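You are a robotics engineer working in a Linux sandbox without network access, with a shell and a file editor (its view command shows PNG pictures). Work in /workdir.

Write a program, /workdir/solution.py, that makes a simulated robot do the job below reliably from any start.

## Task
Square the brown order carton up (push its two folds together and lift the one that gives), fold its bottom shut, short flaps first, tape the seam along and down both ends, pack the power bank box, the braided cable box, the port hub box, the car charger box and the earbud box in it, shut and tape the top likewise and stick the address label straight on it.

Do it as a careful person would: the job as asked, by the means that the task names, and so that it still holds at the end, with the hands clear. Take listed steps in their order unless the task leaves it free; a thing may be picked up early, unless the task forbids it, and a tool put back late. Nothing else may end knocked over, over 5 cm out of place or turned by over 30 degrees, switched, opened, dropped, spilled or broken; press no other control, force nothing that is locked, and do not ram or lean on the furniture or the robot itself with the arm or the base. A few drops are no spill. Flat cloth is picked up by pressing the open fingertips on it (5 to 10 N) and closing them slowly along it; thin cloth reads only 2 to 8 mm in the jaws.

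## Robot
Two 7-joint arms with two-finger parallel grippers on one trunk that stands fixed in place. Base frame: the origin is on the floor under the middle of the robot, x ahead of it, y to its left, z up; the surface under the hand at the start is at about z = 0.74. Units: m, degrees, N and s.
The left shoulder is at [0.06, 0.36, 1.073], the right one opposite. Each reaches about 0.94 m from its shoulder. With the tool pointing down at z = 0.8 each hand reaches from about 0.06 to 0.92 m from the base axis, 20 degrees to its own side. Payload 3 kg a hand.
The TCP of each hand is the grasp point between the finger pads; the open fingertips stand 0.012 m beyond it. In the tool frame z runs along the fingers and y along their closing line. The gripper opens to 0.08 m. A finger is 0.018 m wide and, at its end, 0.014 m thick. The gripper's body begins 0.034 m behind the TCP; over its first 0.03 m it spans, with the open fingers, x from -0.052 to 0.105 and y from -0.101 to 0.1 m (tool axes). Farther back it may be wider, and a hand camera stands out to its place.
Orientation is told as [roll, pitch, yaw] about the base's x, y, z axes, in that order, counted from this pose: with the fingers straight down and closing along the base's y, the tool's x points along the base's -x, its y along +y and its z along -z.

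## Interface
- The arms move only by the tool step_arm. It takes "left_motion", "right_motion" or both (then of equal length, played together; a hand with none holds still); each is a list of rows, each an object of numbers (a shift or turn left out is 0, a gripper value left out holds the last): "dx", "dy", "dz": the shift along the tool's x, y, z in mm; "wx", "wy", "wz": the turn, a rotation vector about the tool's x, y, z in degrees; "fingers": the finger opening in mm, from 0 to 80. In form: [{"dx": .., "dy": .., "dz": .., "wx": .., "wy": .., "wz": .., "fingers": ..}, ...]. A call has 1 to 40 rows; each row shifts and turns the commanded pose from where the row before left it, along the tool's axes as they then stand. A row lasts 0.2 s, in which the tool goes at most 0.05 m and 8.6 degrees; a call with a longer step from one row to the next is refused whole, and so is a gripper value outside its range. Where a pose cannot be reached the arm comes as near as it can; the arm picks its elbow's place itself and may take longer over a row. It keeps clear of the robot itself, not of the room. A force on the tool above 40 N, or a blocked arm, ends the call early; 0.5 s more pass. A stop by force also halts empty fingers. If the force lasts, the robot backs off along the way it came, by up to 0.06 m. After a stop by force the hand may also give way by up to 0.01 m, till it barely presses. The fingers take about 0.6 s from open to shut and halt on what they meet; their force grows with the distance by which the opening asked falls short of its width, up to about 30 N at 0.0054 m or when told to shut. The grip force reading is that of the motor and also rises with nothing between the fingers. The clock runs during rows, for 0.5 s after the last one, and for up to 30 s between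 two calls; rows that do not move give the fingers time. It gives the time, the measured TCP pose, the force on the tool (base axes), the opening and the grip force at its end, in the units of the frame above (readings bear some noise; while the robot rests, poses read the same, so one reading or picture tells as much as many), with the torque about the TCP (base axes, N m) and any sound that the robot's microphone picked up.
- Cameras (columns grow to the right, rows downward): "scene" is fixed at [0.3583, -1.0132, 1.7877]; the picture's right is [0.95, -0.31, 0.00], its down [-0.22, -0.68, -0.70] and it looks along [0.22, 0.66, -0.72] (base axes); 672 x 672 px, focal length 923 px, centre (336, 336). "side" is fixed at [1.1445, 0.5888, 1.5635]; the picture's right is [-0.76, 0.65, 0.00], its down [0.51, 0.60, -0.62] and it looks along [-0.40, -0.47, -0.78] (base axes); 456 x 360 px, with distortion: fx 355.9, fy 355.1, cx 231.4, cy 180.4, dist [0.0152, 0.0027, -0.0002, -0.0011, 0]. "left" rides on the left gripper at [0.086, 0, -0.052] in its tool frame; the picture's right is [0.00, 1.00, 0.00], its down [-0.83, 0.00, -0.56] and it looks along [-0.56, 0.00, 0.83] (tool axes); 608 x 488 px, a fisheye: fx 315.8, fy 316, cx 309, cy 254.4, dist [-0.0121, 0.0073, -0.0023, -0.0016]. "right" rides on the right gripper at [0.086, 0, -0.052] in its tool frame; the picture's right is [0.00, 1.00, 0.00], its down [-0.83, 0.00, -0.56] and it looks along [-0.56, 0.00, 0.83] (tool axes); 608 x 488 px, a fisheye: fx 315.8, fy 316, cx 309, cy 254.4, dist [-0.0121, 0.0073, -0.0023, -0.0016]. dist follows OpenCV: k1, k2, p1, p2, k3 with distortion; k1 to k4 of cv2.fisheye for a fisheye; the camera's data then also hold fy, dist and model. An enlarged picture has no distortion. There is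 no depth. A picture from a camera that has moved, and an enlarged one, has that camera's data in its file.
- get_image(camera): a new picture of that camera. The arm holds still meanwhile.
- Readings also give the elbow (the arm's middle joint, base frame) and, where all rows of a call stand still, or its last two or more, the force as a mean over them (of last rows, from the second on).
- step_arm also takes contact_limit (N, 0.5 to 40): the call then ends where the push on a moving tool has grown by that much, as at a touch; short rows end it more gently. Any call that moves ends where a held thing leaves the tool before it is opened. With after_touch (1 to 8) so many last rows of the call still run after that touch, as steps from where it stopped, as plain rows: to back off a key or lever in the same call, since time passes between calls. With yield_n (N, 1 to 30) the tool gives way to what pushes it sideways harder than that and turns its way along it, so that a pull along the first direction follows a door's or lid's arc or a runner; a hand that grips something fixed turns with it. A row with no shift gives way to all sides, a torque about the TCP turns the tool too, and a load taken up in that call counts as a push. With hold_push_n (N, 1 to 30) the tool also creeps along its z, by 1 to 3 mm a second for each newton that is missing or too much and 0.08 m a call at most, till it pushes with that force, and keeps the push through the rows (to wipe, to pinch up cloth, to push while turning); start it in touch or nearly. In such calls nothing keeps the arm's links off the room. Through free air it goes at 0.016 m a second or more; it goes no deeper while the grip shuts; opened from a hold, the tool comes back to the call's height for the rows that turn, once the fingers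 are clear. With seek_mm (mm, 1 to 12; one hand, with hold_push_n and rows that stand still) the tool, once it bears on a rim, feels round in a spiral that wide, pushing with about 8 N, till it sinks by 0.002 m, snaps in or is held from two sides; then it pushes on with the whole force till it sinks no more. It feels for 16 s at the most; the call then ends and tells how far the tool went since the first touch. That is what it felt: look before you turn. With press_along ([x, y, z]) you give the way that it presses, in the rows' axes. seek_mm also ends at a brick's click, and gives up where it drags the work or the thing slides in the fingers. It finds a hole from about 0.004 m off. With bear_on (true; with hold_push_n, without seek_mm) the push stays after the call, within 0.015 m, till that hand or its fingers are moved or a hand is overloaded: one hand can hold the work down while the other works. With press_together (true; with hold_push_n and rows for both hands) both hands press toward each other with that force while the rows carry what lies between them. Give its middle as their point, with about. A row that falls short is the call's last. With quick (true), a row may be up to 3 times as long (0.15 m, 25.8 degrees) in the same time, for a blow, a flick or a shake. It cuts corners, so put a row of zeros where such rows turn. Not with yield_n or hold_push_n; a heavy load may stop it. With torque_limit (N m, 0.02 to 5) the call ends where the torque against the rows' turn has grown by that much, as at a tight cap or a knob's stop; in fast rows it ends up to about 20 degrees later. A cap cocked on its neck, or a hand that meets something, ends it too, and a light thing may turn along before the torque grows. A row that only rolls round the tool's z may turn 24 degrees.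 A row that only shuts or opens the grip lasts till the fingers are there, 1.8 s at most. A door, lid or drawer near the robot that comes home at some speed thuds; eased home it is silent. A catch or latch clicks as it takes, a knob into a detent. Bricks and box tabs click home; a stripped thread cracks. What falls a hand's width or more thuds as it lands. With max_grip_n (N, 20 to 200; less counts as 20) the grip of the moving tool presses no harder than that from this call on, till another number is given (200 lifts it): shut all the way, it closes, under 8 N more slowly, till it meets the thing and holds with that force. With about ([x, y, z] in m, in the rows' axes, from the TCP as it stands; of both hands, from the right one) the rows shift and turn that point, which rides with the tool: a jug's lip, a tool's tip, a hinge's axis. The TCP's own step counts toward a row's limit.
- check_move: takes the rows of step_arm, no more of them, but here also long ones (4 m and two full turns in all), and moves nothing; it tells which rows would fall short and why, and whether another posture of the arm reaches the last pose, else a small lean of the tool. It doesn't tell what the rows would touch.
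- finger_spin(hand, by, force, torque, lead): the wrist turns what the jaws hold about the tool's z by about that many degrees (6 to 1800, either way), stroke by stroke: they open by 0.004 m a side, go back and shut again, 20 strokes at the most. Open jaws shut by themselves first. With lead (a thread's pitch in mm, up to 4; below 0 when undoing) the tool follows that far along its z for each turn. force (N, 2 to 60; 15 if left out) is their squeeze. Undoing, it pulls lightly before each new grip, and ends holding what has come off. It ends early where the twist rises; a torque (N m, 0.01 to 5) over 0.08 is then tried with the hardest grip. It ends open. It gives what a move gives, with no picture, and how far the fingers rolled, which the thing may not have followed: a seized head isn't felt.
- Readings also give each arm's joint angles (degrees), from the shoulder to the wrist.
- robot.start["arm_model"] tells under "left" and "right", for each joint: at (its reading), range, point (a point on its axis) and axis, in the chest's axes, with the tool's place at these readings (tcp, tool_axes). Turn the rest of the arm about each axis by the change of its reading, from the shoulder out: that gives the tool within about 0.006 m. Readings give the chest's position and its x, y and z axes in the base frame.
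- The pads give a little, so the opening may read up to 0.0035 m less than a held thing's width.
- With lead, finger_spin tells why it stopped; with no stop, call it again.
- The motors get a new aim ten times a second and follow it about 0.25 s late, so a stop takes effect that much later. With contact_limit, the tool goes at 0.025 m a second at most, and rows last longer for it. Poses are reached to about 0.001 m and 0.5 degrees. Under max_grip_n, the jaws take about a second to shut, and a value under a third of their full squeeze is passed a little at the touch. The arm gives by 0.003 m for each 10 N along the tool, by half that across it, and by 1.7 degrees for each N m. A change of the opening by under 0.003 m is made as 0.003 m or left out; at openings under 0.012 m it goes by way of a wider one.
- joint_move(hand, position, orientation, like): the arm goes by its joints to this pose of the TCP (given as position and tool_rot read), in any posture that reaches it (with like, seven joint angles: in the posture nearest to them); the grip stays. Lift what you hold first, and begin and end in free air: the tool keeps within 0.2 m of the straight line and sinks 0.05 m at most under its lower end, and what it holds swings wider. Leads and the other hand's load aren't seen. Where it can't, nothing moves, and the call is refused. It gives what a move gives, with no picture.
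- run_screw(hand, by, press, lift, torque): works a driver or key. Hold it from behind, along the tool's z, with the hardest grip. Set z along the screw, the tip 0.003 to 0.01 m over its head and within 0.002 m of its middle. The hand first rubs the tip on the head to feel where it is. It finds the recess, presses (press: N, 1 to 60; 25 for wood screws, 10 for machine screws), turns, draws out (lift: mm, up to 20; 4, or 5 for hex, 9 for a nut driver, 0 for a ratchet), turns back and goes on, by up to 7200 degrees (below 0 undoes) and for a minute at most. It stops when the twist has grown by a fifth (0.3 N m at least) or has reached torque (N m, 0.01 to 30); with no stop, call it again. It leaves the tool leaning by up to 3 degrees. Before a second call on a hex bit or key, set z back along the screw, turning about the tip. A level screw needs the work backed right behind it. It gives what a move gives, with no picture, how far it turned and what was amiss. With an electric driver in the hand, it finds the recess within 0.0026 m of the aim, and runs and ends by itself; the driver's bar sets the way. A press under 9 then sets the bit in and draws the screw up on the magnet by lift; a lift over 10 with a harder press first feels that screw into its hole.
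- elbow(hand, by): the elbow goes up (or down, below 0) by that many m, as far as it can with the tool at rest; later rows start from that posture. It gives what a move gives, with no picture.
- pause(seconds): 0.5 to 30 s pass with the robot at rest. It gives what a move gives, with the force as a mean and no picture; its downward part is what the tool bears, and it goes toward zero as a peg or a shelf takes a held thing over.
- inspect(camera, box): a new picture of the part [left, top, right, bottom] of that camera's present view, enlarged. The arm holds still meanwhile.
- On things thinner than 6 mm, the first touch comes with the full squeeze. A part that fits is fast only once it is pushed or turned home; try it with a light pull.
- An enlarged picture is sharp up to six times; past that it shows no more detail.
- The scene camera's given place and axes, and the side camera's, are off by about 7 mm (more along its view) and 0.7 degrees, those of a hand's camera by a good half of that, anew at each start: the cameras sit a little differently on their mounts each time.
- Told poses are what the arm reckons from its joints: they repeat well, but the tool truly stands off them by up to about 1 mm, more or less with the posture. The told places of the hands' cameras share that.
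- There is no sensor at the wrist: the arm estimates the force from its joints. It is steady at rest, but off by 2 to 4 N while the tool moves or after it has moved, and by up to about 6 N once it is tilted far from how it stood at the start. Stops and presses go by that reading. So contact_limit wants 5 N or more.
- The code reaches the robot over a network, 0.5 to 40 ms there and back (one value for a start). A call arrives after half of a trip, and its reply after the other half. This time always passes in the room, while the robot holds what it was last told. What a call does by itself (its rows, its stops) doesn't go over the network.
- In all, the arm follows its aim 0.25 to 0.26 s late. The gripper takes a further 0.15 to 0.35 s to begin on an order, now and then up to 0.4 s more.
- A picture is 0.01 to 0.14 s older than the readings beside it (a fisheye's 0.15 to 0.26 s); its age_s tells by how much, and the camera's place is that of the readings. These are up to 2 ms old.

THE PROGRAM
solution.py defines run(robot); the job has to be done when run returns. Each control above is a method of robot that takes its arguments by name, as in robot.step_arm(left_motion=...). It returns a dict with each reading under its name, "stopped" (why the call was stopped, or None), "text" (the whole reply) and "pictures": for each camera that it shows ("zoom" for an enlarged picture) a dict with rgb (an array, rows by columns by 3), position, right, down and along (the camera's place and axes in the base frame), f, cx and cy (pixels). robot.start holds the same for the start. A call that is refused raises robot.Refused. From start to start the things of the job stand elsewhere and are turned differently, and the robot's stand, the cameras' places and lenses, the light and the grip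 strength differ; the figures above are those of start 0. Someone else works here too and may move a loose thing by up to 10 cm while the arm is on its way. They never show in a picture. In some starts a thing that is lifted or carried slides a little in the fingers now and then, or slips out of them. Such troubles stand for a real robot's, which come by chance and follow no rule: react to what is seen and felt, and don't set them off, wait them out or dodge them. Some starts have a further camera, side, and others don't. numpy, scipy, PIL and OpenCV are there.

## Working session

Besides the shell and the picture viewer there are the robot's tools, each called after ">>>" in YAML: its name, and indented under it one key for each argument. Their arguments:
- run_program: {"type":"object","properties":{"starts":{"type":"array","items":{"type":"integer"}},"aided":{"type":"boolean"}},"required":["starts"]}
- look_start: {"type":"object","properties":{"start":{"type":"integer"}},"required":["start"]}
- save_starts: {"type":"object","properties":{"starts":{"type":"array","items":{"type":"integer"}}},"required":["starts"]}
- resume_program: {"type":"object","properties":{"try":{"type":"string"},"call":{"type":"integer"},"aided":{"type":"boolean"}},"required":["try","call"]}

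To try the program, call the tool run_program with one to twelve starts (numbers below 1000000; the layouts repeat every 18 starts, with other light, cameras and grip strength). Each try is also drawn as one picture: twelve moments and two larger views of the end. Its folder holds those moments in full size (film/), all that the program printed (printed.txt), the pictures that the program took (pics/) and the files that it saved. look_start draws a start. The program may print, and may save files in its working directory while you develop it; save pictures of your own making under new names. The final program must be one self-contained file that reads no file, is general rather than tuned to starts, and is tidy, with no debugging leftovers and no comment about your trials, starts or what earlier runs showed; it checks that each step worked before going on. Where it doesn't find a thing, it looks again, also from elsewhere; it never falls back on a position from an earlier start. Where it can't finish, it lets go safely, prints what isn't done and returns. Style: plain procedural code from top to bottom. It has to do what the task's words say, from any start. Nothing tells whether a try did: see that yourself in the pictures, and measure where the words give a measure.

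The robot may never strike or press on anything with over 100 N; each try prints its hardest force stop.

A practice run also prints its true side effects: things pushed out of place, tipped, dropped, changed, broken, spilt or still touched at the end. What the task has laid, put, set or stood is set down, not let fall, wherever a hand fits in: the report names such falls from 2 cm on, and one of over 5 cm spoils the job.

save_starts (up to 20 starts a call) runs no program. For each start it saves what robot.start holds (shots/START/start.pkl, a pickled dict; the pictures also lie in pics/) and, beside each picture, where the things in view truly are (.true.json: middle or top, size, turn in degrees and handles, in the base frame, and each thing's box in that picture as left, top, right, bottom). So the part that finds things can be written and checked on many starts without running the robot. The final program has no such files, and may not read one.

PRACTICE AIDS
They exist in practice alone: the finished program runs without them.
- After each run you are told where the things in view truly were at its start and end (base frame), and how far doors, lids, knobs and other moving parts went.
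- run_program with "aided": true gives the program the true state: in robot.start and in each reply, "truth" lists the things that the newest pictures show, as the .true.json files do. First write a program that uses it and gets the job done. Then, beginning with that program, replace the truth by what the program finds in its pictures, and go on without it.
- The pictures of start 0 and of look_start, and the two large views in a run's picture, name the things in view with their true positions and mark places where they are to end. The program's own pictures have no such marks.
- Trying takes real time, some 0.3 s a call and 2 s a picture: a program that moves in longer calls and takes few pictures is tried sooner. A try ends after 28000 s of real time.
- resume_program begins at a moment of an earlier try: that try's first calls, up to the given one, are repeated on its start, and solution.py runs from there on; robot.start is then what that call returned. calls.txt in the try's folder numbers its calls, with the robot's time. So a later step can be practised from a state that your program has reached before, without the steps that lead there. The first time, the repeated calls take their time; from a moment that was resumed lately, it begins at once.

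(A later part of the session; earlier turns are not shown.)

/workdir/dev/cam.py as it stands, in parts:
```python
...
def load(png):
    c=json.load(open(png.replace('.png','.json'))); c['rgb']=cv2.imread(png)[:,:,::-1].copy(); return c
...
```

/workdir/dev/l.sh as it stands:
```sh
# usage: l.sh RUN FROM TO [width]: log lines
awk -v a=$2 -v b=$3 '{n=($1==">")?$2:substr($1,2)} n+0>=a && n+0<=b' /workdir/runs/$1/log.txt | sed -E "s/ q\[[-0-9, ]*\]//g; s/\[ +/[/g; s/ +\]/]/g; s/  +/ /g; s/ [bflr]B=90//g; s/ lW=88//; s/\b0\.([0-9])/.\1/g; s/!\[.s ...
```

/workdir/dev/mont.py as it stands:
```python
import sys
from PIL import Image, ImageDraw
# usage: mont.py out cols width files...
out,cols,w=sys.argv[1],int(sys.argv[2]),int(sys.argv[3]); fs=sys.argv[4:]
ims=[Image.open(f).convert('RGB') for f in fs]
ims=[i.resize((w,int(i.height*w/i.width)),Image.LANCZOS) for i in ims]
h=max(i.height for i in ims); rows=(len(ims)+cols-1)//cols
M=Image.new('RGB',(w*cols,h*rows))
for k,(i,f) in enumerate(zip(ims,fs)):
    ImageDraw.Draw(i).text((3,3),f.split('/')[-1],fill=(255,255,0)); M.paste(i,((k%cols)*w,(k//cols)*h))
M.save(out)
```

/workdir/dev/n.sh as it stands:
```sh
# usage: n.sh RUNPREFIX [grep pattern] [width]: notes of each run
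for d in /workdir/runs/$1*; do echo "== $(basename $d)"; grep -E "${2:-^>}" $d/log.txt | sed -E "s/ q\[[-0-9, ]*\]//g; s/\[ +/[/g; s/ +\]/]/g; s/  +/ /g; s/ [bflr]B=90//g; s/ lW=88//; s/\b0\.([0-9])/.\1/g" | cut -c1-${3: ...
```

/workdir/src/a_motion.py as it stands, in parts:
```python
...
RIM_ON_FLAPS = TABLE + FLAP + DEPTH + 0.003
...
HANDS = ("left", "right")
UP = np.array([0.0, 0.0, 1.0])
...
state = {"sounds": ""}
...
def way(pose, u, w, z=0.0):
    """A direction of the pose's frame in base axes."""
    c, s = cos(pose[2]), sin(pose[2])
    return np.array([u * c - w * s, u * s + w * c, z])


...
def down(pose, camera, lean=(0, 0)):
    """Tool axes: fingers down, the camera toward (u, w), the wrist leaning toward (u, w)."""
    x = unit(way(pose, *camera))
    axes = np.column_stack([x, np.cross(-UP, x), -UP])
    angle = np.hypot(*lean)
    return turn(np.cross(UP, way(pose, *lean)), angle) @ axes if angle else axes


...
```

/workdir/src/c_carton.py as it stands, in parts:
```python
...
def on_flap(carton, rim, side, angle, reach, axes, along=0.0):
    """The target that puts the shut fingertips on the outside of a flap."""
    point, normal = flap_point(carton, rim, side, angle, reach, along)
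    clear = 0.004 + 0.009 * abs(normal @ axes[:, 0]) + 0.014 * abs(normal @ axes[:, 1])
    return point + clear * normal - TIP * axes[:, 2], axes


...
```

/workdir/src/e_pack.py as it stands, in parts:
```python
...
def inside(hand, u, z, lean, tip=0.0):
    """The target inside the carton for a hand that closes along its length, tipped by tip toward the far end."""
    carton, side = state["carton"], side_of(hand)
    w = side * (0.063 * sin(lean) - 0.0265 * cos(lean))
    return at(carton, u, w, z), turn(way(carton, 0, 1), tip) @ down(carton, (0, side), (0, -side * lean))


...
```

```bash
cd /workdir; sh dev/n.sh 087_start3 '^>' 200 | head -60; sh dev/n.sh 087_start2 'mounts|lying|see ' 200 | head -20;  sh dev/n.sh 087_start0 'mounts|lying|see ' 200 | head -12; sh dev/n.sh 087_start10 'mounts|lying|see ' 200 | head -12
```

```text
== 087_start3
> 9 lying [.702 .083 -87.393] 3.9 err [6.4 -2. -.4] [.76, .77] lW=2
> 25 mounts .89 [-1.4 1. -6.5 .7 -.3 .1] [3.6 -3.5 -7. .1 .2 .3] [.2 -2. -.7]
> 29 gun [.648 -.466 89.351] err [-3.9 -.1 -.6] [.96, .51, .47, .67]
> 32 gun [.65 -.466 89.503] err [-2.6 -0. -.5] [.93, .55, .55, .48]
> 37 lying [.696 .083 -87.632] 2.4 err [-.2 -1.9 -.6] [.96, .47, .96, .47] lW=2
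> 41 hover .7432 [0. -.001 -.088]
> 55 lying [.7 -.021 -87.909] 48.9 err [-.4 -.9 -.9] [.98, .97, .97, .97] 
> 71 see [.67 -.045 -30.91] err [-1.3 -2.4 -.9] 91 [-1. -5. -0. -0.] [.88] lW=90
> 80 see [.671 -.045 -31.505] err [-.3 -3.3 -1.5] 90 [-1. -39. 0. -39.] [.87, .79] bB=-39 fB=-40 lW=89
> 90 see [.671 -.046 -31.824] err [1.3 -5.3 -.8] 89 [67. -38. 59. -38.] [.84, .72] bB=-39 fB=-39 fT=1 lB=64 rB=59
> 96 FAILED a move fell short (out of reach)
> 98 FAILED a move fell short (out of reach)
> 108 see [.679 -.031 -31.492] err [1.9 -5.1 -.5] 88 [90. -32. 90. 47.] [.86, .7] bB=-39 fB=48 lB=89 rB=86
> 114 FAILED a move fell short (out of reach)
> 116 FAILED a move fell short (out of reach)
> 126 see [.682 -.017 -31.37] err [2.3 -5.5 -1.4] 88 [89. 63. 76. 50.] [.74, .68] bB=-39 fB=50 lB=89 rB=86
> 137 label [.781 -.436 -15.111] err [-3.2 -2. -.1] [1.0, .31, .35, .47]
> 140 gun [.648 -.466 89.495] err [-4. .1 -.5] [.94, .47, .51, .66]
> 143 gun [.65 -.466 89.56] err [-2.4 .1 -.4] [.91, .55, .49, .48]
> 146 gun [.649 -.467 89.534] err [-3.3 -.4 -.5] [.89, .62, .49, .53]
> 155 gun [.614 -.512 89.26] err [-3.3 .6 .3] [.89, .54, .58, .5]
> 160 handle [-.139 .323] [.86, .86] 43 ([.598, -.468, .769], 0)
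> 165 handle [-2.024 -.047] [.86, .86] 43 ([.717, -.291, 1.127], 79)
> 165 slid -.0019 -.3695
> 178 FAILED the tape did not take on the carton's end
> 190 gun [.611 -.509 89.491] err [-2.7 .3 .5] [.89, .62, .53, .49]
> 199 gun [.645 -.466 89.159] err [-3.2 .5 .2] [.9, .58, .49, .55]
== 087_start2
#6 find_lying:543 t6 L(0,0,0)w79.9 [.62 .28 1.16] R(-1,1,1)w79.9 [.621 -.28 1.16] 
> 9 lying [.709 .046 -82.588] 4.5 err [1.5 -6.5 .4] [.79, .77] 
> 25 mounts .88 [.9 .3 -2.1 .8 0. -.3] [1.6 1.8 2.2 .2 .4 .1] [.1 -2. .4]
#36 find_lying:543 t42 L(1,-0,-1)w79.9 [.62 .28 1.16] R(-2,1,2)w79.9 [.62 -.28 1.16] 
> 39 lying [.706 .052 -82.529] 2.6 err [-.6 -.9 .5] [.96, .98, .96, .96] 
#51 find_lying:543 t59 L(0,-1,1)w79.9 [.62 .279 1.16] R(-2,2,-1)w79.9 [.62 -.281 1.159] lW=2
> 54 lying [.704 .082 -82.918] 2.1 err [-.9 -1.3 .1] [.97, .96] lW=2
#70 find_lying:543 t96 L(-1,-1,-0)w79.9 [.621 .28 1.159] R(-2,1,0)w79.9 [.62 -.28 1.16] 
> 73 lying [.719 -.021 -82.772] 48.3 err [1.5 -.2 .2] [.95, .96, .96, .96] 
> 89 see [.67 -.042 -30.273] err [.6 -1. -.3] 90 [-2. -6. 0. -1.] [.87] bB=-1 fT=1 lW=89 rB=-1
> 98 see [.67 -.043 -30.123] err [1.7 -1.7 -.1] 90 [-1. -39. 1. -38.] [.84, .78] bB=-39 fB=-38 lW=89 rB=-1
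> 108 see [.672 -.045 -30.899] err [2.9 -3. .1] 88 [59. -38. 60. -37.] [.87, .69] bB=-39 fB=-38 fT=1 lB=62 rB=58
> 122 see [.669 -.044 -31.132] err [2.4 -3.5 -.1] 89 [90. 52. 89. 52.] [.88, .67] bB=53 fB=53 fT=2 lB=89 rB=89
> 208 see [.674 -.044 -29.84] err [3.4 -2.9 -.8] 88 [86. 84. 85. 87.] [.86, .78] fT=1
> 220 see [.656 .029 .382] err [-1.9 -1.1 .4] 92 [0. -1. 1. -1.] [.97] bT=1 fT=1
> 229 see [.656 .028 .625] err [-2. -.3 .6] 92 [0. -35. 0. -39.] [.97, .81] bT=-39 fT=-38
> 238 see [.67 .027 .719] err [-1.8 -.3 .7] 92 [-14. -35. -42. -40.] [.97, .97] bT=-39 fT=-38 lT=-14 rT=-40
> 258 see [.67 .027 .642] err [-1.8 -.1 .6] 92 [-14. -36. -42. -40.] [.96] bT=-39 fT=-38 lT=-14 rT=-40
> 274 see [.669 .027 .628] err [-1.5 -.4 .6] 92 [-14. -36. -42. -40.] [.97] bT=-39 fT=-38 lT=-14 rT=-40
== 087_start0
#6 find_lying:543 t5 L(2,-1,-2)w80.0 [.62 .28 1.16] R(0,-1,0)w80.0 [.62 -.279 1.159] lW=2
> 9 lying [.671 .095 -81.955] -1.7 err [-5.4 -3.8 0.] [.72, .71] lW=2
> 25 mounts .9 [1.1 5.5 -8.8 -.2 .2 -.4] [-.8 2.8 9.8 -.4 -.2 -.3] [-.1 -.3 .1]
#34 find_lying:543 t35 L(3,1,-3)w80.0 [.619 .28 1.16] R(-1,0,1)w80.0 [.62 -.279 1.161] lW=2
> 37 lying [.675 .099 -81.932] 2.0 err [-.5 0. .1] [.99, .43, .99, .99] lW=2
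#48 find_lying:543 t50 L(2,1,-1)w80.0 [.619 .28 1.16] R(1,-1,-1)w80.0 [.618 -.281 1.159] lW=2
> 51 lying [.674 .114 -81.993] 2.0 err [-1. 1.1 0.] [.98, .98] lW=2
#66 find_lying:543 t83 L(1,0,-0)w80.0 [.62 .28 1.159] R(0,0,1)w80.0 [.621 -.28 1.161] lW=49
> 69 lying [.689 .013 -81.63] 48.4 err [.7 1.4 .4] [.36, .91, .9, .9] lW=49
> 85 see [.67 -.042 -29.995] err [1.1 1.9 0.] 90 [-1. -1. 2. -2.] [.88] lW=89
> 94 see [.671 -.042 -30.016] err [1.4 .5 -0.] 90 [0. -38. 1. -38.] [.85, .78] bB=-39 fB=-39 lW=89
== 087_start10
#6 find_lying:543 t5 L(0,-1,1)w79.9 [.62 .28 1.16] R(-0,0,1)w79.9 [.62 -.28 1.16] 
> 9 lying [.695 .06 -98.118] .3 err [2.9 -9.7 -.1] [.73, .73] 
> 25 mounts .89 [.3 .6 -1.2 -.1 -.3 -.4] [1.7 .2 3.9 -.7 .4 -.2] [-.2 -1.8 .3]
#34 find_lying:543 t36 L(0,-1,1)w79.9 [.62 .28 1.16] R(0,-1,0)w79.9 [.62 -.28 1.16] 
> 37 lying [.692 .068 -97.729] 2.4 err [-.2 -1.8 .3] [.94, .94, .94, .14] 
#52 find_lying:543 t71 L(-0,0,1)w79.9 [.62 .279 1.16] R(0,-1,0)w79.9 [.619 -.279 1.161] 
> 55 lying [.677 -.035 -97.791] 48.5 err [-.9 -.6 .2] [.97, .96, .22, .2] 
> 71 see [.671 -.045 -30.3] err [-1.2 -.3 -.3] 91 [-1. -4. -0. -1.] [.86] fT=1 lW=90
> 80 see [.67 -.047 -29.857] err [-.2 -2.3 .1] 90 [-0. -38. 0. -39.] [.84, .8] bB=-39 fB=-39 lW=90
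> 90 see [.67 -.047 -30.705] err [2. -3. .3] 89 [61. -38. 60. -38.] [.87, .7] bB=-39 fB=-39 lB=62 rB=60
> 104 see [.671 -.044 -30.989] err [1.5 -2.8 0.] 89 [90. 50. 89. 51.] [.91, .62] bB=51 fB=53 fT=2 lB=89 lW=89 rB=89
```

```bash
cd /workdir; ls runs/087_start3/pics | head -70 | tr '\n' ' '; cat dev/shots.py; cat dev/cam.py; nproc; python3 -c "
import json;d=json.load(open('shots/3/pics/000_left.true.json'));print(json.dumps(d)[:2500])"
```

```text
000_left.json 000_left.png 000_right.json 000_right.png 000_scene.json 000_scene.png 000_side.json 000_side.png 003_left.json 003_left.png 004_right.json 004_right.png 009_left.json 009_left.png 010_right.json 010_right.png 014_left.json 014_left.png 015_right.json 015_right.png 018_left.json 018_left.png 019_right.json 019_right.png 023_left.json 023_left.png 024_right.json 024_right.png 027_left.json 027_left.png 028_right.json 028_right.png 033_right.json 033_right.png 037_right.json 037_right.png 042_left.json 042_left.png 043_right.json 043_right.png 046_left.json 046_left.png 047_right.json 047_right.png 064_left.json 064_left.png 065_right.json 065_right.png 085_left.json 085_left.png 086_right.json 086_right.png 096_left.json 096_left.png 097_right.json 097_right.png 109_left.json 109_left.png 110_right.json 110_right.png 130_left.json 130_left.png 131_right.json 131_right.png 151_left.json 151_left.png 152_right.json 152_right.png 164_right.json 164_right.png import pickle,json,glob,numpy as np
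def shot(s):
    d=pickle.load(open(f'/workdir/shots/{s}/start.pkl','rb')); T={}
    for f in glob.glob(f'/workdir/shots/{s}/pics/*.true.json'):
        t=json.load(open(f)); t=t['things'] if isinstance(t,dict) else t
        T.update({x['name']:x for x in t})
    return d,T
import numpy as np, cv2, json
def load(png):
    c=json.load(open(png.replace('.png','.json'))); c['rgb']=cv2.imread(png)[:,:,::-1].copy(); return c
def basis(c):
    M=np.column_stack([c['right'],c['down'],c['along']]).astype(float); u,_,v=np.linalg.svd(M); return u@v
def project(c,P):
    P=np.asarray(P,float); q=(P-np.array(c['position']))@basis(c); m=c.get('model')
    if m=='fisheye':
        r=np.hypot(q[...,0],q[...,1])+1e-12; t=np.arctan2(r,q[...,2]); k=c['dist']; t2=t*t
        s=t*(1+t2*(k[0]+t2*(k[1]+t2*(k[2]+t2*k[3]))))/r; x,y=q[...,0]*s,q[...,1]*s
    else:
        x,y=q[...,0]/q[...,2],q[...,1]/q[...,2]
        if m:
            k=c['dist']; r2=x*x+y*y; s=1+r2*(k[0]+r2*(k[1]+r2*k[4]))
            x,y=x*s+2*k[2]*x*y+k[3]*(r2+2*x*x),y*s+k[2]*(r2+2*y*y)+2*k[3]*x*y
    return np.stack([c['cx']+c['f']*x,c['cy']+c.get('fy',c['f'])*y],-1)
def ray(c,uv):
    uv=np.asarray(uv,float); x=(uv[...,0]-c['cx'])/c['f']; y=(uv[...,1]-c['cy'])/c.get('fy',c['f']); m=c.get('model')
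    if m=='fisheye':
        d=np.hypot(x,y)+1e-12; t=d.copy(); k=c['dist']
        for _ in range(8):
            t2=t*t; t=d/(1+t2*(k[0]+t2*(k[1]+t2*(k[2]+t2*k[3]))))
        q=np.stack([x/d*np.sin(t),y/d*np.sin(t),np.cos(t)],-1)
    else: q=np.stack([x,y,np.ones_like(x)],-1)
    q=q@basis(c).T; return q/np.linalg.norm(q,axis=-1,keepdims=True)
def onz(c,uv,z):
    r=ray(c,uv); p=np.array(c['position']); return p+r*((z-p[2])/r[...,2])[...,None]
def ortho(c,x0,x1,y0,y1,z,res):
    X,Y=np.meshgrid(np.arange(x1,x0,-res),np.arange(y1,y0,-res),indexing='ij')
    uv=project(c,np.stack([X,Y,np.full_like(X,z)],-1)).astype(np.float32)
    return cv2.remap(c['rgb'],uv[...,0]-.5,uv[...,1]-.5,cv2.INTER_LINEAR)
2
{"time_s": 0.0, "things": [{"name": "brown order carton", "centre": [0.696, 0.085, 0.742], "size": [0.26, 0.101, 0.004], "yaw": -87.0, "tilt": 0, "foot_top_z": [0.74, 0.743]}, {"name": "power bank box", "centre": [0.819, 0.278, 0.758], "size": [0.135, 0.058, 0.036], "yaw": -3.0, "tilt": 0, "foot_top_z": [0.74, 0.776], "box": [296, 285, 343, 363]}, {"name": "brown order carton inside", "top": [0.651, 0.083, 0.833], "size": [0.248, 0.168], "yaw": -87.0}, {"name": "braided cable box", "centre": [0.884, 0.401, 0.753], "size": [0.14, 0.05, 0.026], "yaw": 11.0, "tilt": 0, "foot_top_z": [0.74, 0.766], "box": [368, 312, 406, 378]}, {"name": "port hub box", "centre": [0.779, -0.251, 0.754], "size": [0.1, 0.052, 0.028], "yaw": -1.0, "tilt": 0, "foot_top_z": [0.74, 0.768], "box": [24, 267, 66, 318]}, {"name": "car charger box", "centre": [0.679, 0.394, 0.758], "size": [0.088, 0.045, 0.036], "yaw": -25.0, "tilt": 0, "foot_top_z": [0.74, 0.776], "box": [374, 210, 442, 289]}, {"name": "earbud box", "centre": [0.647, 0.268, 0.759], "size": [0.075, 0.056, 0.038], "yaw": 9.0, "tilt": 0, "foot_top_z":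 [0.74, 0.778], "box": [281, 192, 339, 266]}, {"name": "address label", "centre": [0.784, -0.434, 0.815], "size": [0.076, 0.114, 0.0], "yaw": -105.0, "tilt": 0, "foot_top_z": [0.814, 0.816], "box": [-30, 282, 5, 329]}, {"name": "brown order carton back bottom flap", "centre": [0.609, -0.099, 0.752], "handles": [[0.573, -0.143, 0.752]], "moves": "turns", "axis": [0.05, -1.0, 0.0], "pivot": [0.654, -0.097, 0.752], "now": 0.0, "shut_open": [90.0, 0.0], "box": [8, 164, 142, 241]}, {"name": "brown order carton left bottom flap", "centre": [0.602, 0.121, 0.749], "handles": [[0.566, 0.09, 0.75]], "moves": "turns", "axis": [0.05, -1.0, 0.03], "pivot": [0.647, 0.123, 0.749], "now": 0.0, "shut_open": [90.0, 0.0], "box": [120, 149, 266, 232]}, {"name": "brown order carton back wall", "centre": [0.705, -0.095, 0.752], "moves": "turns", "axis": [-1.0, -0.05, 0.0], "pivot": [0.711, -0.225, 0.75], "now": 178.0, "shut_open": [90.0, 0.0], "box": [29, 227, 161, 293]}, {"name": "brown order carton left wall", "centre": [0.694, 0.125, 0.749], "moves": "turns", "axis": [-1.0, -0.05, 0.0], "pivot": [0.698, 0.035, 0.75], "now": 2.0, "shut_open": [90.0, 0.0], "box": [141, 219, 275, 288]}, {"name": "brown order carton front bottom flap", "centre": [0.6, 0.08, 0.742], "handles": [[0.56, 0.121, 0.742]], "moves": "turns", "axis": [-0.05, 1.0, 0.0], "pivot": [0.645, 0.083, 0.742], "now": 0.0, "shut_open": 
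```

```bash
cd /workdir; python3 dev/mont.py /tmp/m.png 3 600 runs/087_start3/pics/014_left.png runs/087_start3/pics/015_right.png runs/087_start3/pics/018_left.png runs/087_start3/pics/024_right.png runs/087_start3/pics/027_left.png runs/087_start3/pics/028_right.png; cat dev/vt11.py | head -40; ls runs | awk -F_ '{print $1}' | uniq -c | tail -15
```

```text
exec(open('/workdir/dev/vt.py').read())
np.set_printoptions(precision=2); import pickle,time
M=pickle.load(open('/workdir/dev/mounts.pkl','rb'))
S=[]
for s in(0,3,6,10):
    T=truth_of(s); raw=views_of(f'082_start{s}'); x,state['grey']=M[s]; state['mount']={'left':x[:6],'right':x[6:12]}
    V=[prepare(h,c) for h,c in raw]; g=shifted(tpose(T['red tape gun']),-.0442,-.0172); S.append((V[8:12],g))
    t=T['port hub box']
    for vs in(V[1:2],V[3:4],V[5:6],V[8:9],V[10:11]):
        p=locate(vs,'white',lambda b:prism(b,oblong(.1,.052),.768,.768)); e=None if p is None else (p-tpose(t))*[1000,1000,1]
        print('hub',e,[round(float(f[1]),2) for f in state['fits']])
g0=np.array((0.125, 0.022, -0.0495, 0.754, 0.784, 0.082, 0.03, 0.038, 0.794))
def scene(x): return [(v,'red',gun_faces(g+[0,0,x[9+k]],g0+x[:9])) for k,(V,g) in enumerate(S) for v in V]
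x,sh=fit(scene,np.zeros(13),[.01]*9+[.5]*4,count=6,reaches=(10,6,4,3)); print(sh,(g0+x[:9]).round(4).tolist(),x[9:])
ims=[cv2.resize(draw(v,f)[:330,100:520],None,fx=1.1,fy=1.1) for v,_,f in scene(x)[:8]]
cv2.imwrite('v/a.png',np.vstack([np.hstack(ims[k:k+4]) for k in(0,4)]))
for V,g in S:
    for v in V:
        p=locate([v],'red',lambda p:gun_faces(p,g0+x[:9]),range(30,151,6),count=6); print((p-g)*[1000,1000,1] if p is not None else None,[round(float(f[1]),2) for f in state['fits']])
      1 072
      1 073
      1 074
      1 075
      1 076
      1 077
      1 078
      1 079
      1 080
      4 082
      4 083
      4 084
      4 085
      1 086
      4 087
```

View /tmp/m.png

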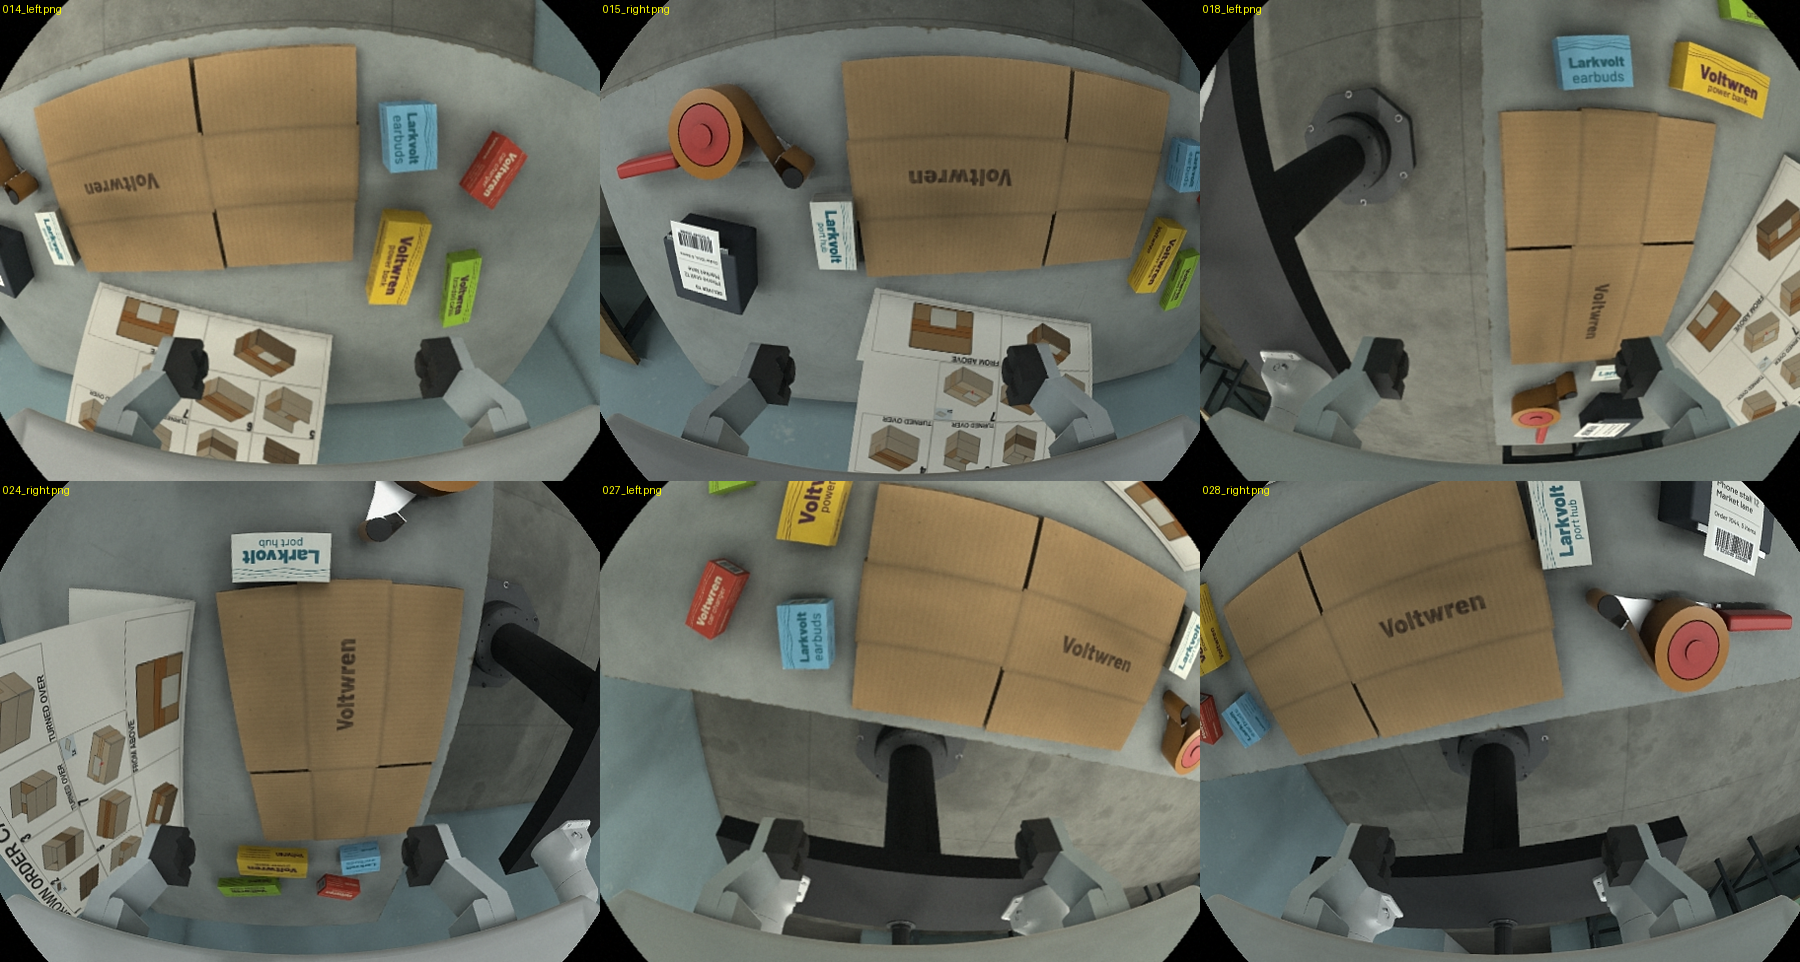

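```bash
cd /workdir; cat dev/kin.py | head -70; sh dev/l.sh 087_start2 290 400 170 | grep -v '^#.* look\|see_c' | head -70
```

```text
import numpy as np, pickle
from scipy.spatial.transform import Rotation as Rot
ST=pickle.load(open('/workdir/shots/11/start.pkl','rb'))
CH=np.array(ST['chest position'])
def rodr(a,t):
    K=np.array([[0,-a[2],a[1]],[a[2],0,-a[0]],[-a[1],a[0],0]]); return np.eye(3)+np.sin(t)*K+(1-np.cos(t))*K@K
ARM={h:{k:np.array(v,float) for k,v in m.items()} for h,m in ST['arm_model'].items()}
for m in ARM.values(): m['axis']/=np.linalg.norm(m['axis'],axis=1)[:,None]
def fk(h,q):
    m=ARM[h]; R=np.eye(3); t=np.zeros(3); P=[];A=[]
    for i in range(7):
        P.append(R@m['point'][i]+t+CH); A.append(R@m['axis'][i])
        S=rodr(m['axis'][i],np.radians(q[i]-m['at'][i])); t=t+R@(m['point'][i]-S@m['point'][i]); R=R@S
    return R@m['tcp']+t+CH, R@m['tool_axes'].T, np.array(P), np.array(A)
def ik(h,p,R,q0,it=60,center=.0,margin=3):
    m=ARM[h]; lo,hi=m['range'].T; q=np.array(q0,float)
    for k in range(it):
        x,S,P,A=fk(h,q); e=np.r_[p-x,.3*Rot.from_matrix(R@S.T).as_rotvec()]
        J=np.r_[np.cross(A,x-P).T,.3*A.T]
        free=np.ones(7,bool)
        for _ in range(3):
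            Jf=J*free; Ji=Jf.T@np.linalg.inv(Jf@Jf.T+1e-4*np.eye(6)); d=Ji@e
            if center and k<it-10:
                z=-center*((2*q-lo-hi)/(hi-lo))**3*free; d=d+z-Ji@(Jf@z)
            n=q+np.degrees(d); bad=free&(((n<lo+margin)&(d<0)&(q<=lo+margin+1e-6))|((n>hi-margin)&(d>0)&(q>=hi-margin-1e-6)))
            if not bad.any(): break
            free&=~bad
        d*=min(1,.4/(abs(d).max()+1e-9)); q=np.clip(q+np.degrees(d),lo+margin,hi-margin)
        if np.linalg.norm(e)<2e-4 and not(center and k<it-10): break
    return q,np.linalg.norm(e)
def sols(h,p,R,n=20,seed=0):
    lo,hi=ARM[h]['range'].T; rg=np.random.default_rng(seed); out=[]
    for _ in range(n):
        q0=lo+(hi-lo)*(.15+.7*rg.random(7)); q0[0]*=.5; q0[2]*=.5; q0[1]=abs(q0[1])*.5
        q,e=ik(h,p,R,q0,60,.3)
        if e<1e-3 and all(abs(q-o).max()>25 for o in out): out.append(q)
    return sorted(out,key=lambda q:-np.minimum(q-lo,hi-q).min())
#290 lay_box:1224 t568 L(1,-2,-1)w47.5 [.688 .015 .775] fT=-38
#291 lay_box:1224 t570 L(2,-1,-1)w47.5 [.689 .016 .764] fT=-38 !['row 9 (left hand): changed by as much as was asked']
> 291 gap -.0007
#292 lay_box:1231 t571 L(2,-2,-1)w62.6 [.688 .016 .764] fT=-38
#293 lay_box:1232 t572 fT=-38
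#294 lay_box:1233 t574 L(2,-0,-1)w62.6 [.669 .019 .99] bT=-39 fT=-38 lT=-14 rT=-40
#295 go_home:221 t576 L(1,-1,-2)w79.9 [.622 .281 1.159] R(-3,1,0)w79.9 [.619 -.281 1.158] bT=-39 fT=-38 lT=-14 rT=-40
#296 go_home:228 t578 L(1,0,-1)w79.9 [.62 .28 1.161] bT=-39 fT=-38 lT=-14 rT=-40
> 299 see [.669 .026 .653] err [-1.3 -.5 .7] 92 [-14. -37. -42. -40.] [.96] bT=-39 fT=-38 lT=-14 rT=-40
#300 see_packed:1266 t581 L(2,0,-1)w79.9 [.668 .006 1.029] bT=-39 fT=-38 lT=-14 rT=-40
> 302 inside {'bank': [-100, -7, 18, 0, 0], 'cable': [19, -10, 11, 0, 4]}
> 302 found .0175
#303 push_box:1241 t584 L(0,0,-1)w0.0 [.639 .024 .833] bT=-39 fT=-38 rT=-40
#304 push_box:1242 t587 L(2,-1,-2)w0.0 [.638 .023 .773] fT=-38
#305 push_box:1243 t588 L(1,-1,-2)w0.0 [.691 .024 .774] fT=-38
#306 push_box:1244 t591 L(1,-1,-2)w79.9 [.692 .024 .774] fT=-38
#307 push_box:1245 t592 fT=-38
#308 push_box:1246 t595 L(1,-0,-2)w79.9 [.668 .024 .989] bT=-39 fT=-38 lT=-14 rT=-40
#309 go_home:221 t598 L(2,1,1)w79.9 [.62 .28 1.159] R(-2,2,-0)w79.9 [.619 -.282 1.159] bT=-39 fT=-38 lT=-14 rT=-40
> 312 see [.669 .027 .747] err [-1.3 -.1 .7] 92 [-14. -37. -42. -40.] [.96] bT=-39 fT=-38 lT=-14 rT=-40
#313 see_packed:1266 t602 L(1,-0,-2)w79.9 [.668 .008 1.03] bT=-39 fT=-38 lT=-14 rT=-40
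> 315 inside {'bank': [-100, -8, 18, 0, 0], 'cable': [103, -13, 13, -1, 0]}
> 315 found .1033
#316 go_home:221 t606 L(1,-1,-0)w79.9 [.62 .279 1.16] bT=-39 fT=-38 lT=-14 rT=-40
#317 search:412 t608 R(-2,1,1)w79.9 [.72 -.36 1.078] bT=-39 fT=-38 lT=-14 rT=-40
> 319 hub [.904 -.26 9.482] err [-.7 -1.9 .5] [.47, .47, 1.0, .62]
#320 drag_box:1175 t611 R(-1,2,1)w0.0 [.76 -.259 .989] bT=-39 fT=-38 lT=-14
#321 drag:574 t613 R(-2,2,2)w0.0 [.913 -.258 .794] bT=-39 fT=-38 lT=-14
#322 press:189 t614 R(-2,2,3)w0.0 [.913 -.258 .792] bT=-39 fT=-38 lT=-14
#323 press:189 t615 R(-3,1,3)w0.0 [.913 -.258 .79] bT=-39 fT=-38 lT=-14
#324 press:189 t616 R(-3,0,3)w0.0 [.913 -.258 .788] bT=-39 fT=-38 lT=-14
#325 press:189 t616 R(-1,0,4)w0.0 [.913 -.258 .786] bT=-39 fT=-38 lT=-14
#326 press:189 t617 R(-3,1,4)w0.0 [.913 -.258 .785] bT=-39 fT=-38 lT=-14
#327 press:189 t618 R(-3,2,5)w0.0 [.913 -.258 .784] bT=-39 fT=-38 lT=-14
#328 press:189 t618 R(-4,1,7)w0.0 [.913 -.258 .784] bT=-39 fT=-38 lT=-14
#329 press:189 t619 R(-5,1,9)w0.0 [.913 -.258 .783] bT=-39 fT=-38 lT=-14
#330 drag:576 t621 R(-3,-3,8)w0.0 [.91 -.193 .783] bT=-38 fT=-27 lT=-14
#331 drag:577 t623 R(-2,3,1)w0.0 [.909 -.193 .85] bT=-38 fT=-29 lT=-14
#332 search:412 t625 R(-1,2,2)w79.9 [.719 -.358 1.081] bT=-38 fT=-29 lT=-14 rT=-40
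> 334 hub [.903 -.198 2.573] err [-.2 -1.6 .6] [.47, .47, 1.0, .59]
#335 close_in:426 t629 R(-2,1,3)w79.9 [.852 -.199 .868] bT=-38 fT=-29 lT=-14
> 337 hub [.905 -.197 2.413] err [1.6 -.9 .4] [.83, 1.0, .76, .39]
#338 take_box:1201 t632 R(-0,2,2)w69.8 [.905 -.196 .808] bT=-38 fT=-29 lT=-14
#339 take_box:1203 t634 R(-1,2,2)w69.8 [.905 -.198 .758] bT=-38 fT=-29 lT=-14
#340 grip:638 t636 R(-2,2,2)w50.4 [.905 -.197 .758] bT=-38 fT=-29 lT=-14
#341 take_box:1207 t639 R(-2,2,1)w50.4 [.78 -.247 .989] bT=-38 fT=-29 lT=-14
#342 lay_box:1221 t642 R(-2,0,0)w50.4 [.689 .024 .949] bT=-38 fT=-29 lT=-14 rT=-40
#343 lay_box:1224 t650 R(-1,2,2)w50.4 [.69 .024 .775] fT=-29
#344 lay_box:1224 t652 R(-1,2,4)w50.4 [.69 .025 .765] fT=-29 !['row 8 (right hand): changed by as much as was asked']
> 344 gap .0001
#345 lay_box:1231 t653 R(-1,1,2)w64.4 [.69 .024 .765] fT=-29
#346 lay_box:1232 t654 fT=-29
#347 lay_box:1233 t656 R(-2,2,1)w64.4 [.669 .023 .99] bT=-38 fT=-29 lT=-14 rT=-40
#348 go_home:221 t660 L(2,-2,0)w79.9 [.62 .281 1.159] R(-2,0,1)w79.9 [.622 -.28 1.158] bT=-38 fT=-29 lT=-14 rT=-40
> 351 see [.669 .035 4.241] err [-.1 -.8 .2] 92 [-14. -37. -42. -41.] [.95] bT=-38 fT=-29 lT=-14 rT=-40
#352 see_packed:1266 t664 R(-2,1,0)w79.9 [.668 .053 1.031] bT=-38 fT=-29 lT=-14 rT=-40
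> 354 inside {'bank': [-99, -8, 18, 0, 0], 'cable': [103, -13, 13, 0, 0], 'hub': [21, -10, 13, -3, 4]}
> 354 found .0191
#355 push_box:1241 t668 R(-1,1,1)w0.0 [.64 .036 .837] bT=-38 fT=-29 rT=-40
#356 push_box:1242 t670 R(-1,1,2)w0.0 [.639 .036 .777] bT=-38 fT=-29
#357 push_box:1243 t673 R(-1,-0,2)w0.0 [.681 .039 .776] bT=-38
#358 push_box:1244 t674 R(-1,-0,2)w0.0 [.681 .039 .776] bT=-38
#359 push_box:1245 t675 bT=-38
#360 push_box:1246 t678 R(-0,1,2)w0.0 [.669 .037 .99] bT=-38 fT=-29 lT=-14 rT=-40
#361 go_home:221 t680 L(3,1,-2)w79.9 [.62 .281 1.159] R(-2,1,1)w79.9 [.621 -.281 1.16] bT=-38 fT=-29 lT=-14 rT=-40
> 364 see [.669 .035 4.178] err [0. -.9 .2] 92 [-14. -36. -42. -41.] [.95] bT=-38 fT=-29 lT=-14 rT=-40
#365 see_packed:1266 t684 R(-2,2,2)w79.9 [.668 .054 1.031] bT=-38 fT=-29 lT=-14 rT=-40
> 367 inside {'bank': [-99, -8, 18, 0, 0], 'cable': [104, -13, 13, 0, 0], 'hub': [54, -13, 14, 0, 0]}
> 367 found None
#368 search:412 t688 R(-2,2,2)w79.9 [.721 -.361 1.079] bT=-38 fT=-29 lT=-14 rT=-40
```

```bash
cd /workdir; cat > /tmp/r.py <<'E'
exec(''.join(open('/workdir/src/'+f).read() for f in sorted(__import__('os').listdir('/workdir/src')) if f.endswith('.py')))
def m(hand,t):
    position,axes=t[:2]
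    wrist = position - 0.21 * axes[:, 2] - [0.06, 0.36 if hand == "left" else -0.36, 1.073]
    along = wrist @ axes[:, 2]
    return round(1000*(0.705-np.hypot(along, np.linalg.norm(wrist - along * axes[:, 2]) - 0.088)))
for c in ([.669,.035,4.2],[.67,.027,.6],[.655,.02,0]):
    state['carton']=np.array(c)
    print(c)
    for h in HANDS:
        print(h,[[m(h,inside(h,.02,z,l)) for z in(.99,.95,.85,.765)] for l in(5,15,20,25)])
for c in ([.672,-.045,-30],[.682,-.017,-31]):
    carton=np.array(c);rim=RIM_ON_FLAPS
    def back(angle, reach=0.07, lean=55):
        return on_flap(carton, rim, (0, 1), angle, reach, down(carton, (0, -1), (0, lean)), -0.01)
    s=back(-55); a=s[0]+way(carton,0,.03)
    print(a,[m('left',(a+z*UP,s[1])) for z in(.08,.04,0)],[m('left',back(x)) for x in(-55,-15,25,65,93)])
E
python3 /tmp/r.py; sh dev/l.sh 087_start3 90 100 250; grep -E '^#(9[4-8]) ' runs/087_start3/log.txt | cut -c1-420; grep -E '^#11[3-6] ' runs/087_start2/log.txt | cut -c1-300
```

```text
[0.669, 0.035, 4.2]
left [[51, 58, 64, 57], [36, 43, 49, 43], [29, 36, 42, 35], [22, 29, 34, 27]]
right [[18, 24, 30, 24], [4, 11, 17, 10], [-2, 4, 10, 3], [-8, -2, 3, -4]]
[0.67, 0.027, 0.6]
left [[48, 55, 61, 54], [34, 41, 47, 41], [28, 34, 40, 34], [21, 28, 33, 26]]
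right [[20, 26, 32, 26], [5, 12, 18, 12], [-2, 4, 10, 4], [-9, -3, 3, -4]]
[0.655, 0.02, 0]
left [[57, 64, 70, 63], [43, 50, 56, 50], [37, 43, 49, 43], [30, 37, 42, 35]]
right [[36, 42, 49, 42], [21, 27, 34, 27], [13, 20, 26, 20], [7, 13, 18, 12]]
[0.76065323 0.12855189 0.96738429] [-12, -7, -4] [8, 20, 37, 49, 52]
[0.77366862 0.15497825 0.96738429] [-27, -22, -19] [-5, 8, 29, 42, 46]
> 90 see [.671 -.046 -31.824] err [1.3 -5.3 -.8] 89 [67. -38. 59. -38.] [.84, .72] bB=-39 fB=-39 fT=1 lB=64 rB=59
#91 fold_long_fl:797 t188 L(1,-0,-2)w80.0 [.702 -.049 1.011] R(0,1,1)w0.0 [.579 -.217 1.028] bB=-39 bT=1 fB=-39 lB=64 rB=59
#92 fold_long_fl:798 t190 L(4,1,4)w80.0 [.702 -.049 .931] R(-1,-1,0)w0.0 [.578 -.218 .967] bB=-39 bT=1 fB=-39 lB=91 rB=95
#93 fold_long_fl:799 t196 R(-3,-6,6)w0.0 [.658 -.087 .977] bB=-39 bT=4 fB=59 lB=91 rB=95
#94 fold_long_fl:800 t198 L(1,1,-1)w80.0 [.712 -.032 1.018] R(-1,-4,7)w0.0 bB=-39 fB=58 fT=-1 lB=89 rB=87
#95 fold_long_fl:803 t200 R(-3,-4,12)w0.0 [.664 -.077 .948] bB=-39 fT=-1
#96 fold_long_fl:804 t202 L(1,2,-3)w0.0 [.76 .117 1.045] R(-2,-2,12)w0.0 bB=-39 fT=-2 !['left hand out of reach, approached as far as the arm can: row 6 (row 6: the arm is stretched; short by .008 m and 1.0 degrees)']
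> 96 FAILED a move fell short (out of reach)
#97 back_off:236 t205 L(1,2,-4)w14.0 [.761 .117 1.045] R(-2,-2,5)w14.0 [.664 -.075 .951] bB=-39 fB=86 rB=89
#98 back_off:242 t206 L(1,1,-4)w14.0 [.759 .117 1.055] R(-3,-3,6)w14.0 bB=-39 fB=86 rB=89 !['left hand out of reach, approached as far as the arm can: row 1 (row 1: the arm is stretched; short by .009 m and .0 degrees)']
> 98 FAILED a move fell short (out of reach)
#99 back_off:242 t207 L(1,-2,-4)w14.0 [.721 .117 1.06] bB=-39 fB=87 rB=89
#100 back_off:242 t208 R(-0,-1,-1)w14.0 [.664 -.077 .982] bB=-39 fB=56 lB=89 rB=86
#94 fold_long_fl:800 t198 L(1,1,-1)w80.0 [ 0.712 -0.032  1.018] q[5, 38, 25, 81, 26, 52, 73] R(-1,-4,7)w0.0 bB=-39 fB=58 fT=-1 lB=89 lW=88 rB=87
#95 fold_long_fl:803 t200 R(-3,-4,12)w0.0 [ 0.664 -0.077  0.948] q[14, 21, 8, 116, 106, 29, -132] bB=-39 fB=90 fT=-1 lB=90 lW=88 rB=90
#96 fold_long_fl:804 t202 L(1,2,-3)w0.0 [0.76  0.117 1.045] q[0, 70, 28, 23, 25, 106, 76] R(-2,-2,12)w0.0 bB=-39 fB=90 fT=-2 lB=90 lW=88 rB=90 !['left hand out of reach, approached as far as the arm can: row 6 (row 6: the arm is stretched; short by 0.008 m and 1.0 degrees)']
#97 back_off:236 t205 L(1,2,-4)w14.0 [0.761 0.117 1.045] q[-1, 68, 28, 26, 25, 105, 75] R(-2,-2,5)w14.0 [ 0.664 -0.075  0.951] q[14, 21, 8, 116, 106, 29, -132] bB=-39 fB=86 lB=90 lW=88 rB=89
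#98 back_off:242 t206 L(1,1,-4)w14.0 [0.759 0.117 1.055] q[-5, 68, 40, 28, 15, 103, 77] R(-3,-3,6)w14.0 bB=-39 fB=86 lB=90 lW=88 rB=89 !['left hand out of reach, approached as far as the arm can: row 1 (row 1: the arm is stretched; short by 0.009 m and 0.0 degrees)']
#113 fold_long_fl:803 t225 R(-2,1,6)w0.0 [ 0.664 -0.076  0.947] q[4, 22, 19, 116, 103, 26, -133] bB=-39 fB=90 lB=90 lW=88 rB=90
#114 fold_long_fl:804 t227 L(-2,1,1)w0.0 [0.762 0.127 0.967] q[-10, 69, 41, 41, 13, 94, 71] R(-1,0,6)w0.0 bB=-39 fB=90 lB=90 lW=88 rB=90
#115 fold_long_fl:805 t234 L(1,2,6)w0.0 [ 0.676 -0.016  0.948] q[-10, 56, 45, 75, 18, 69, 72] R(-1,1,6)w0.0 bB=90 bT=-2 fB=90 lB=90 lW=88 rB=90
#116 fold_long_fl:806 t245 L(0,1,6)w0.0 R(-1,1,6)w0.0 bB=90 fB=90 fT=6 lB=90 lW=88 rB=90
```

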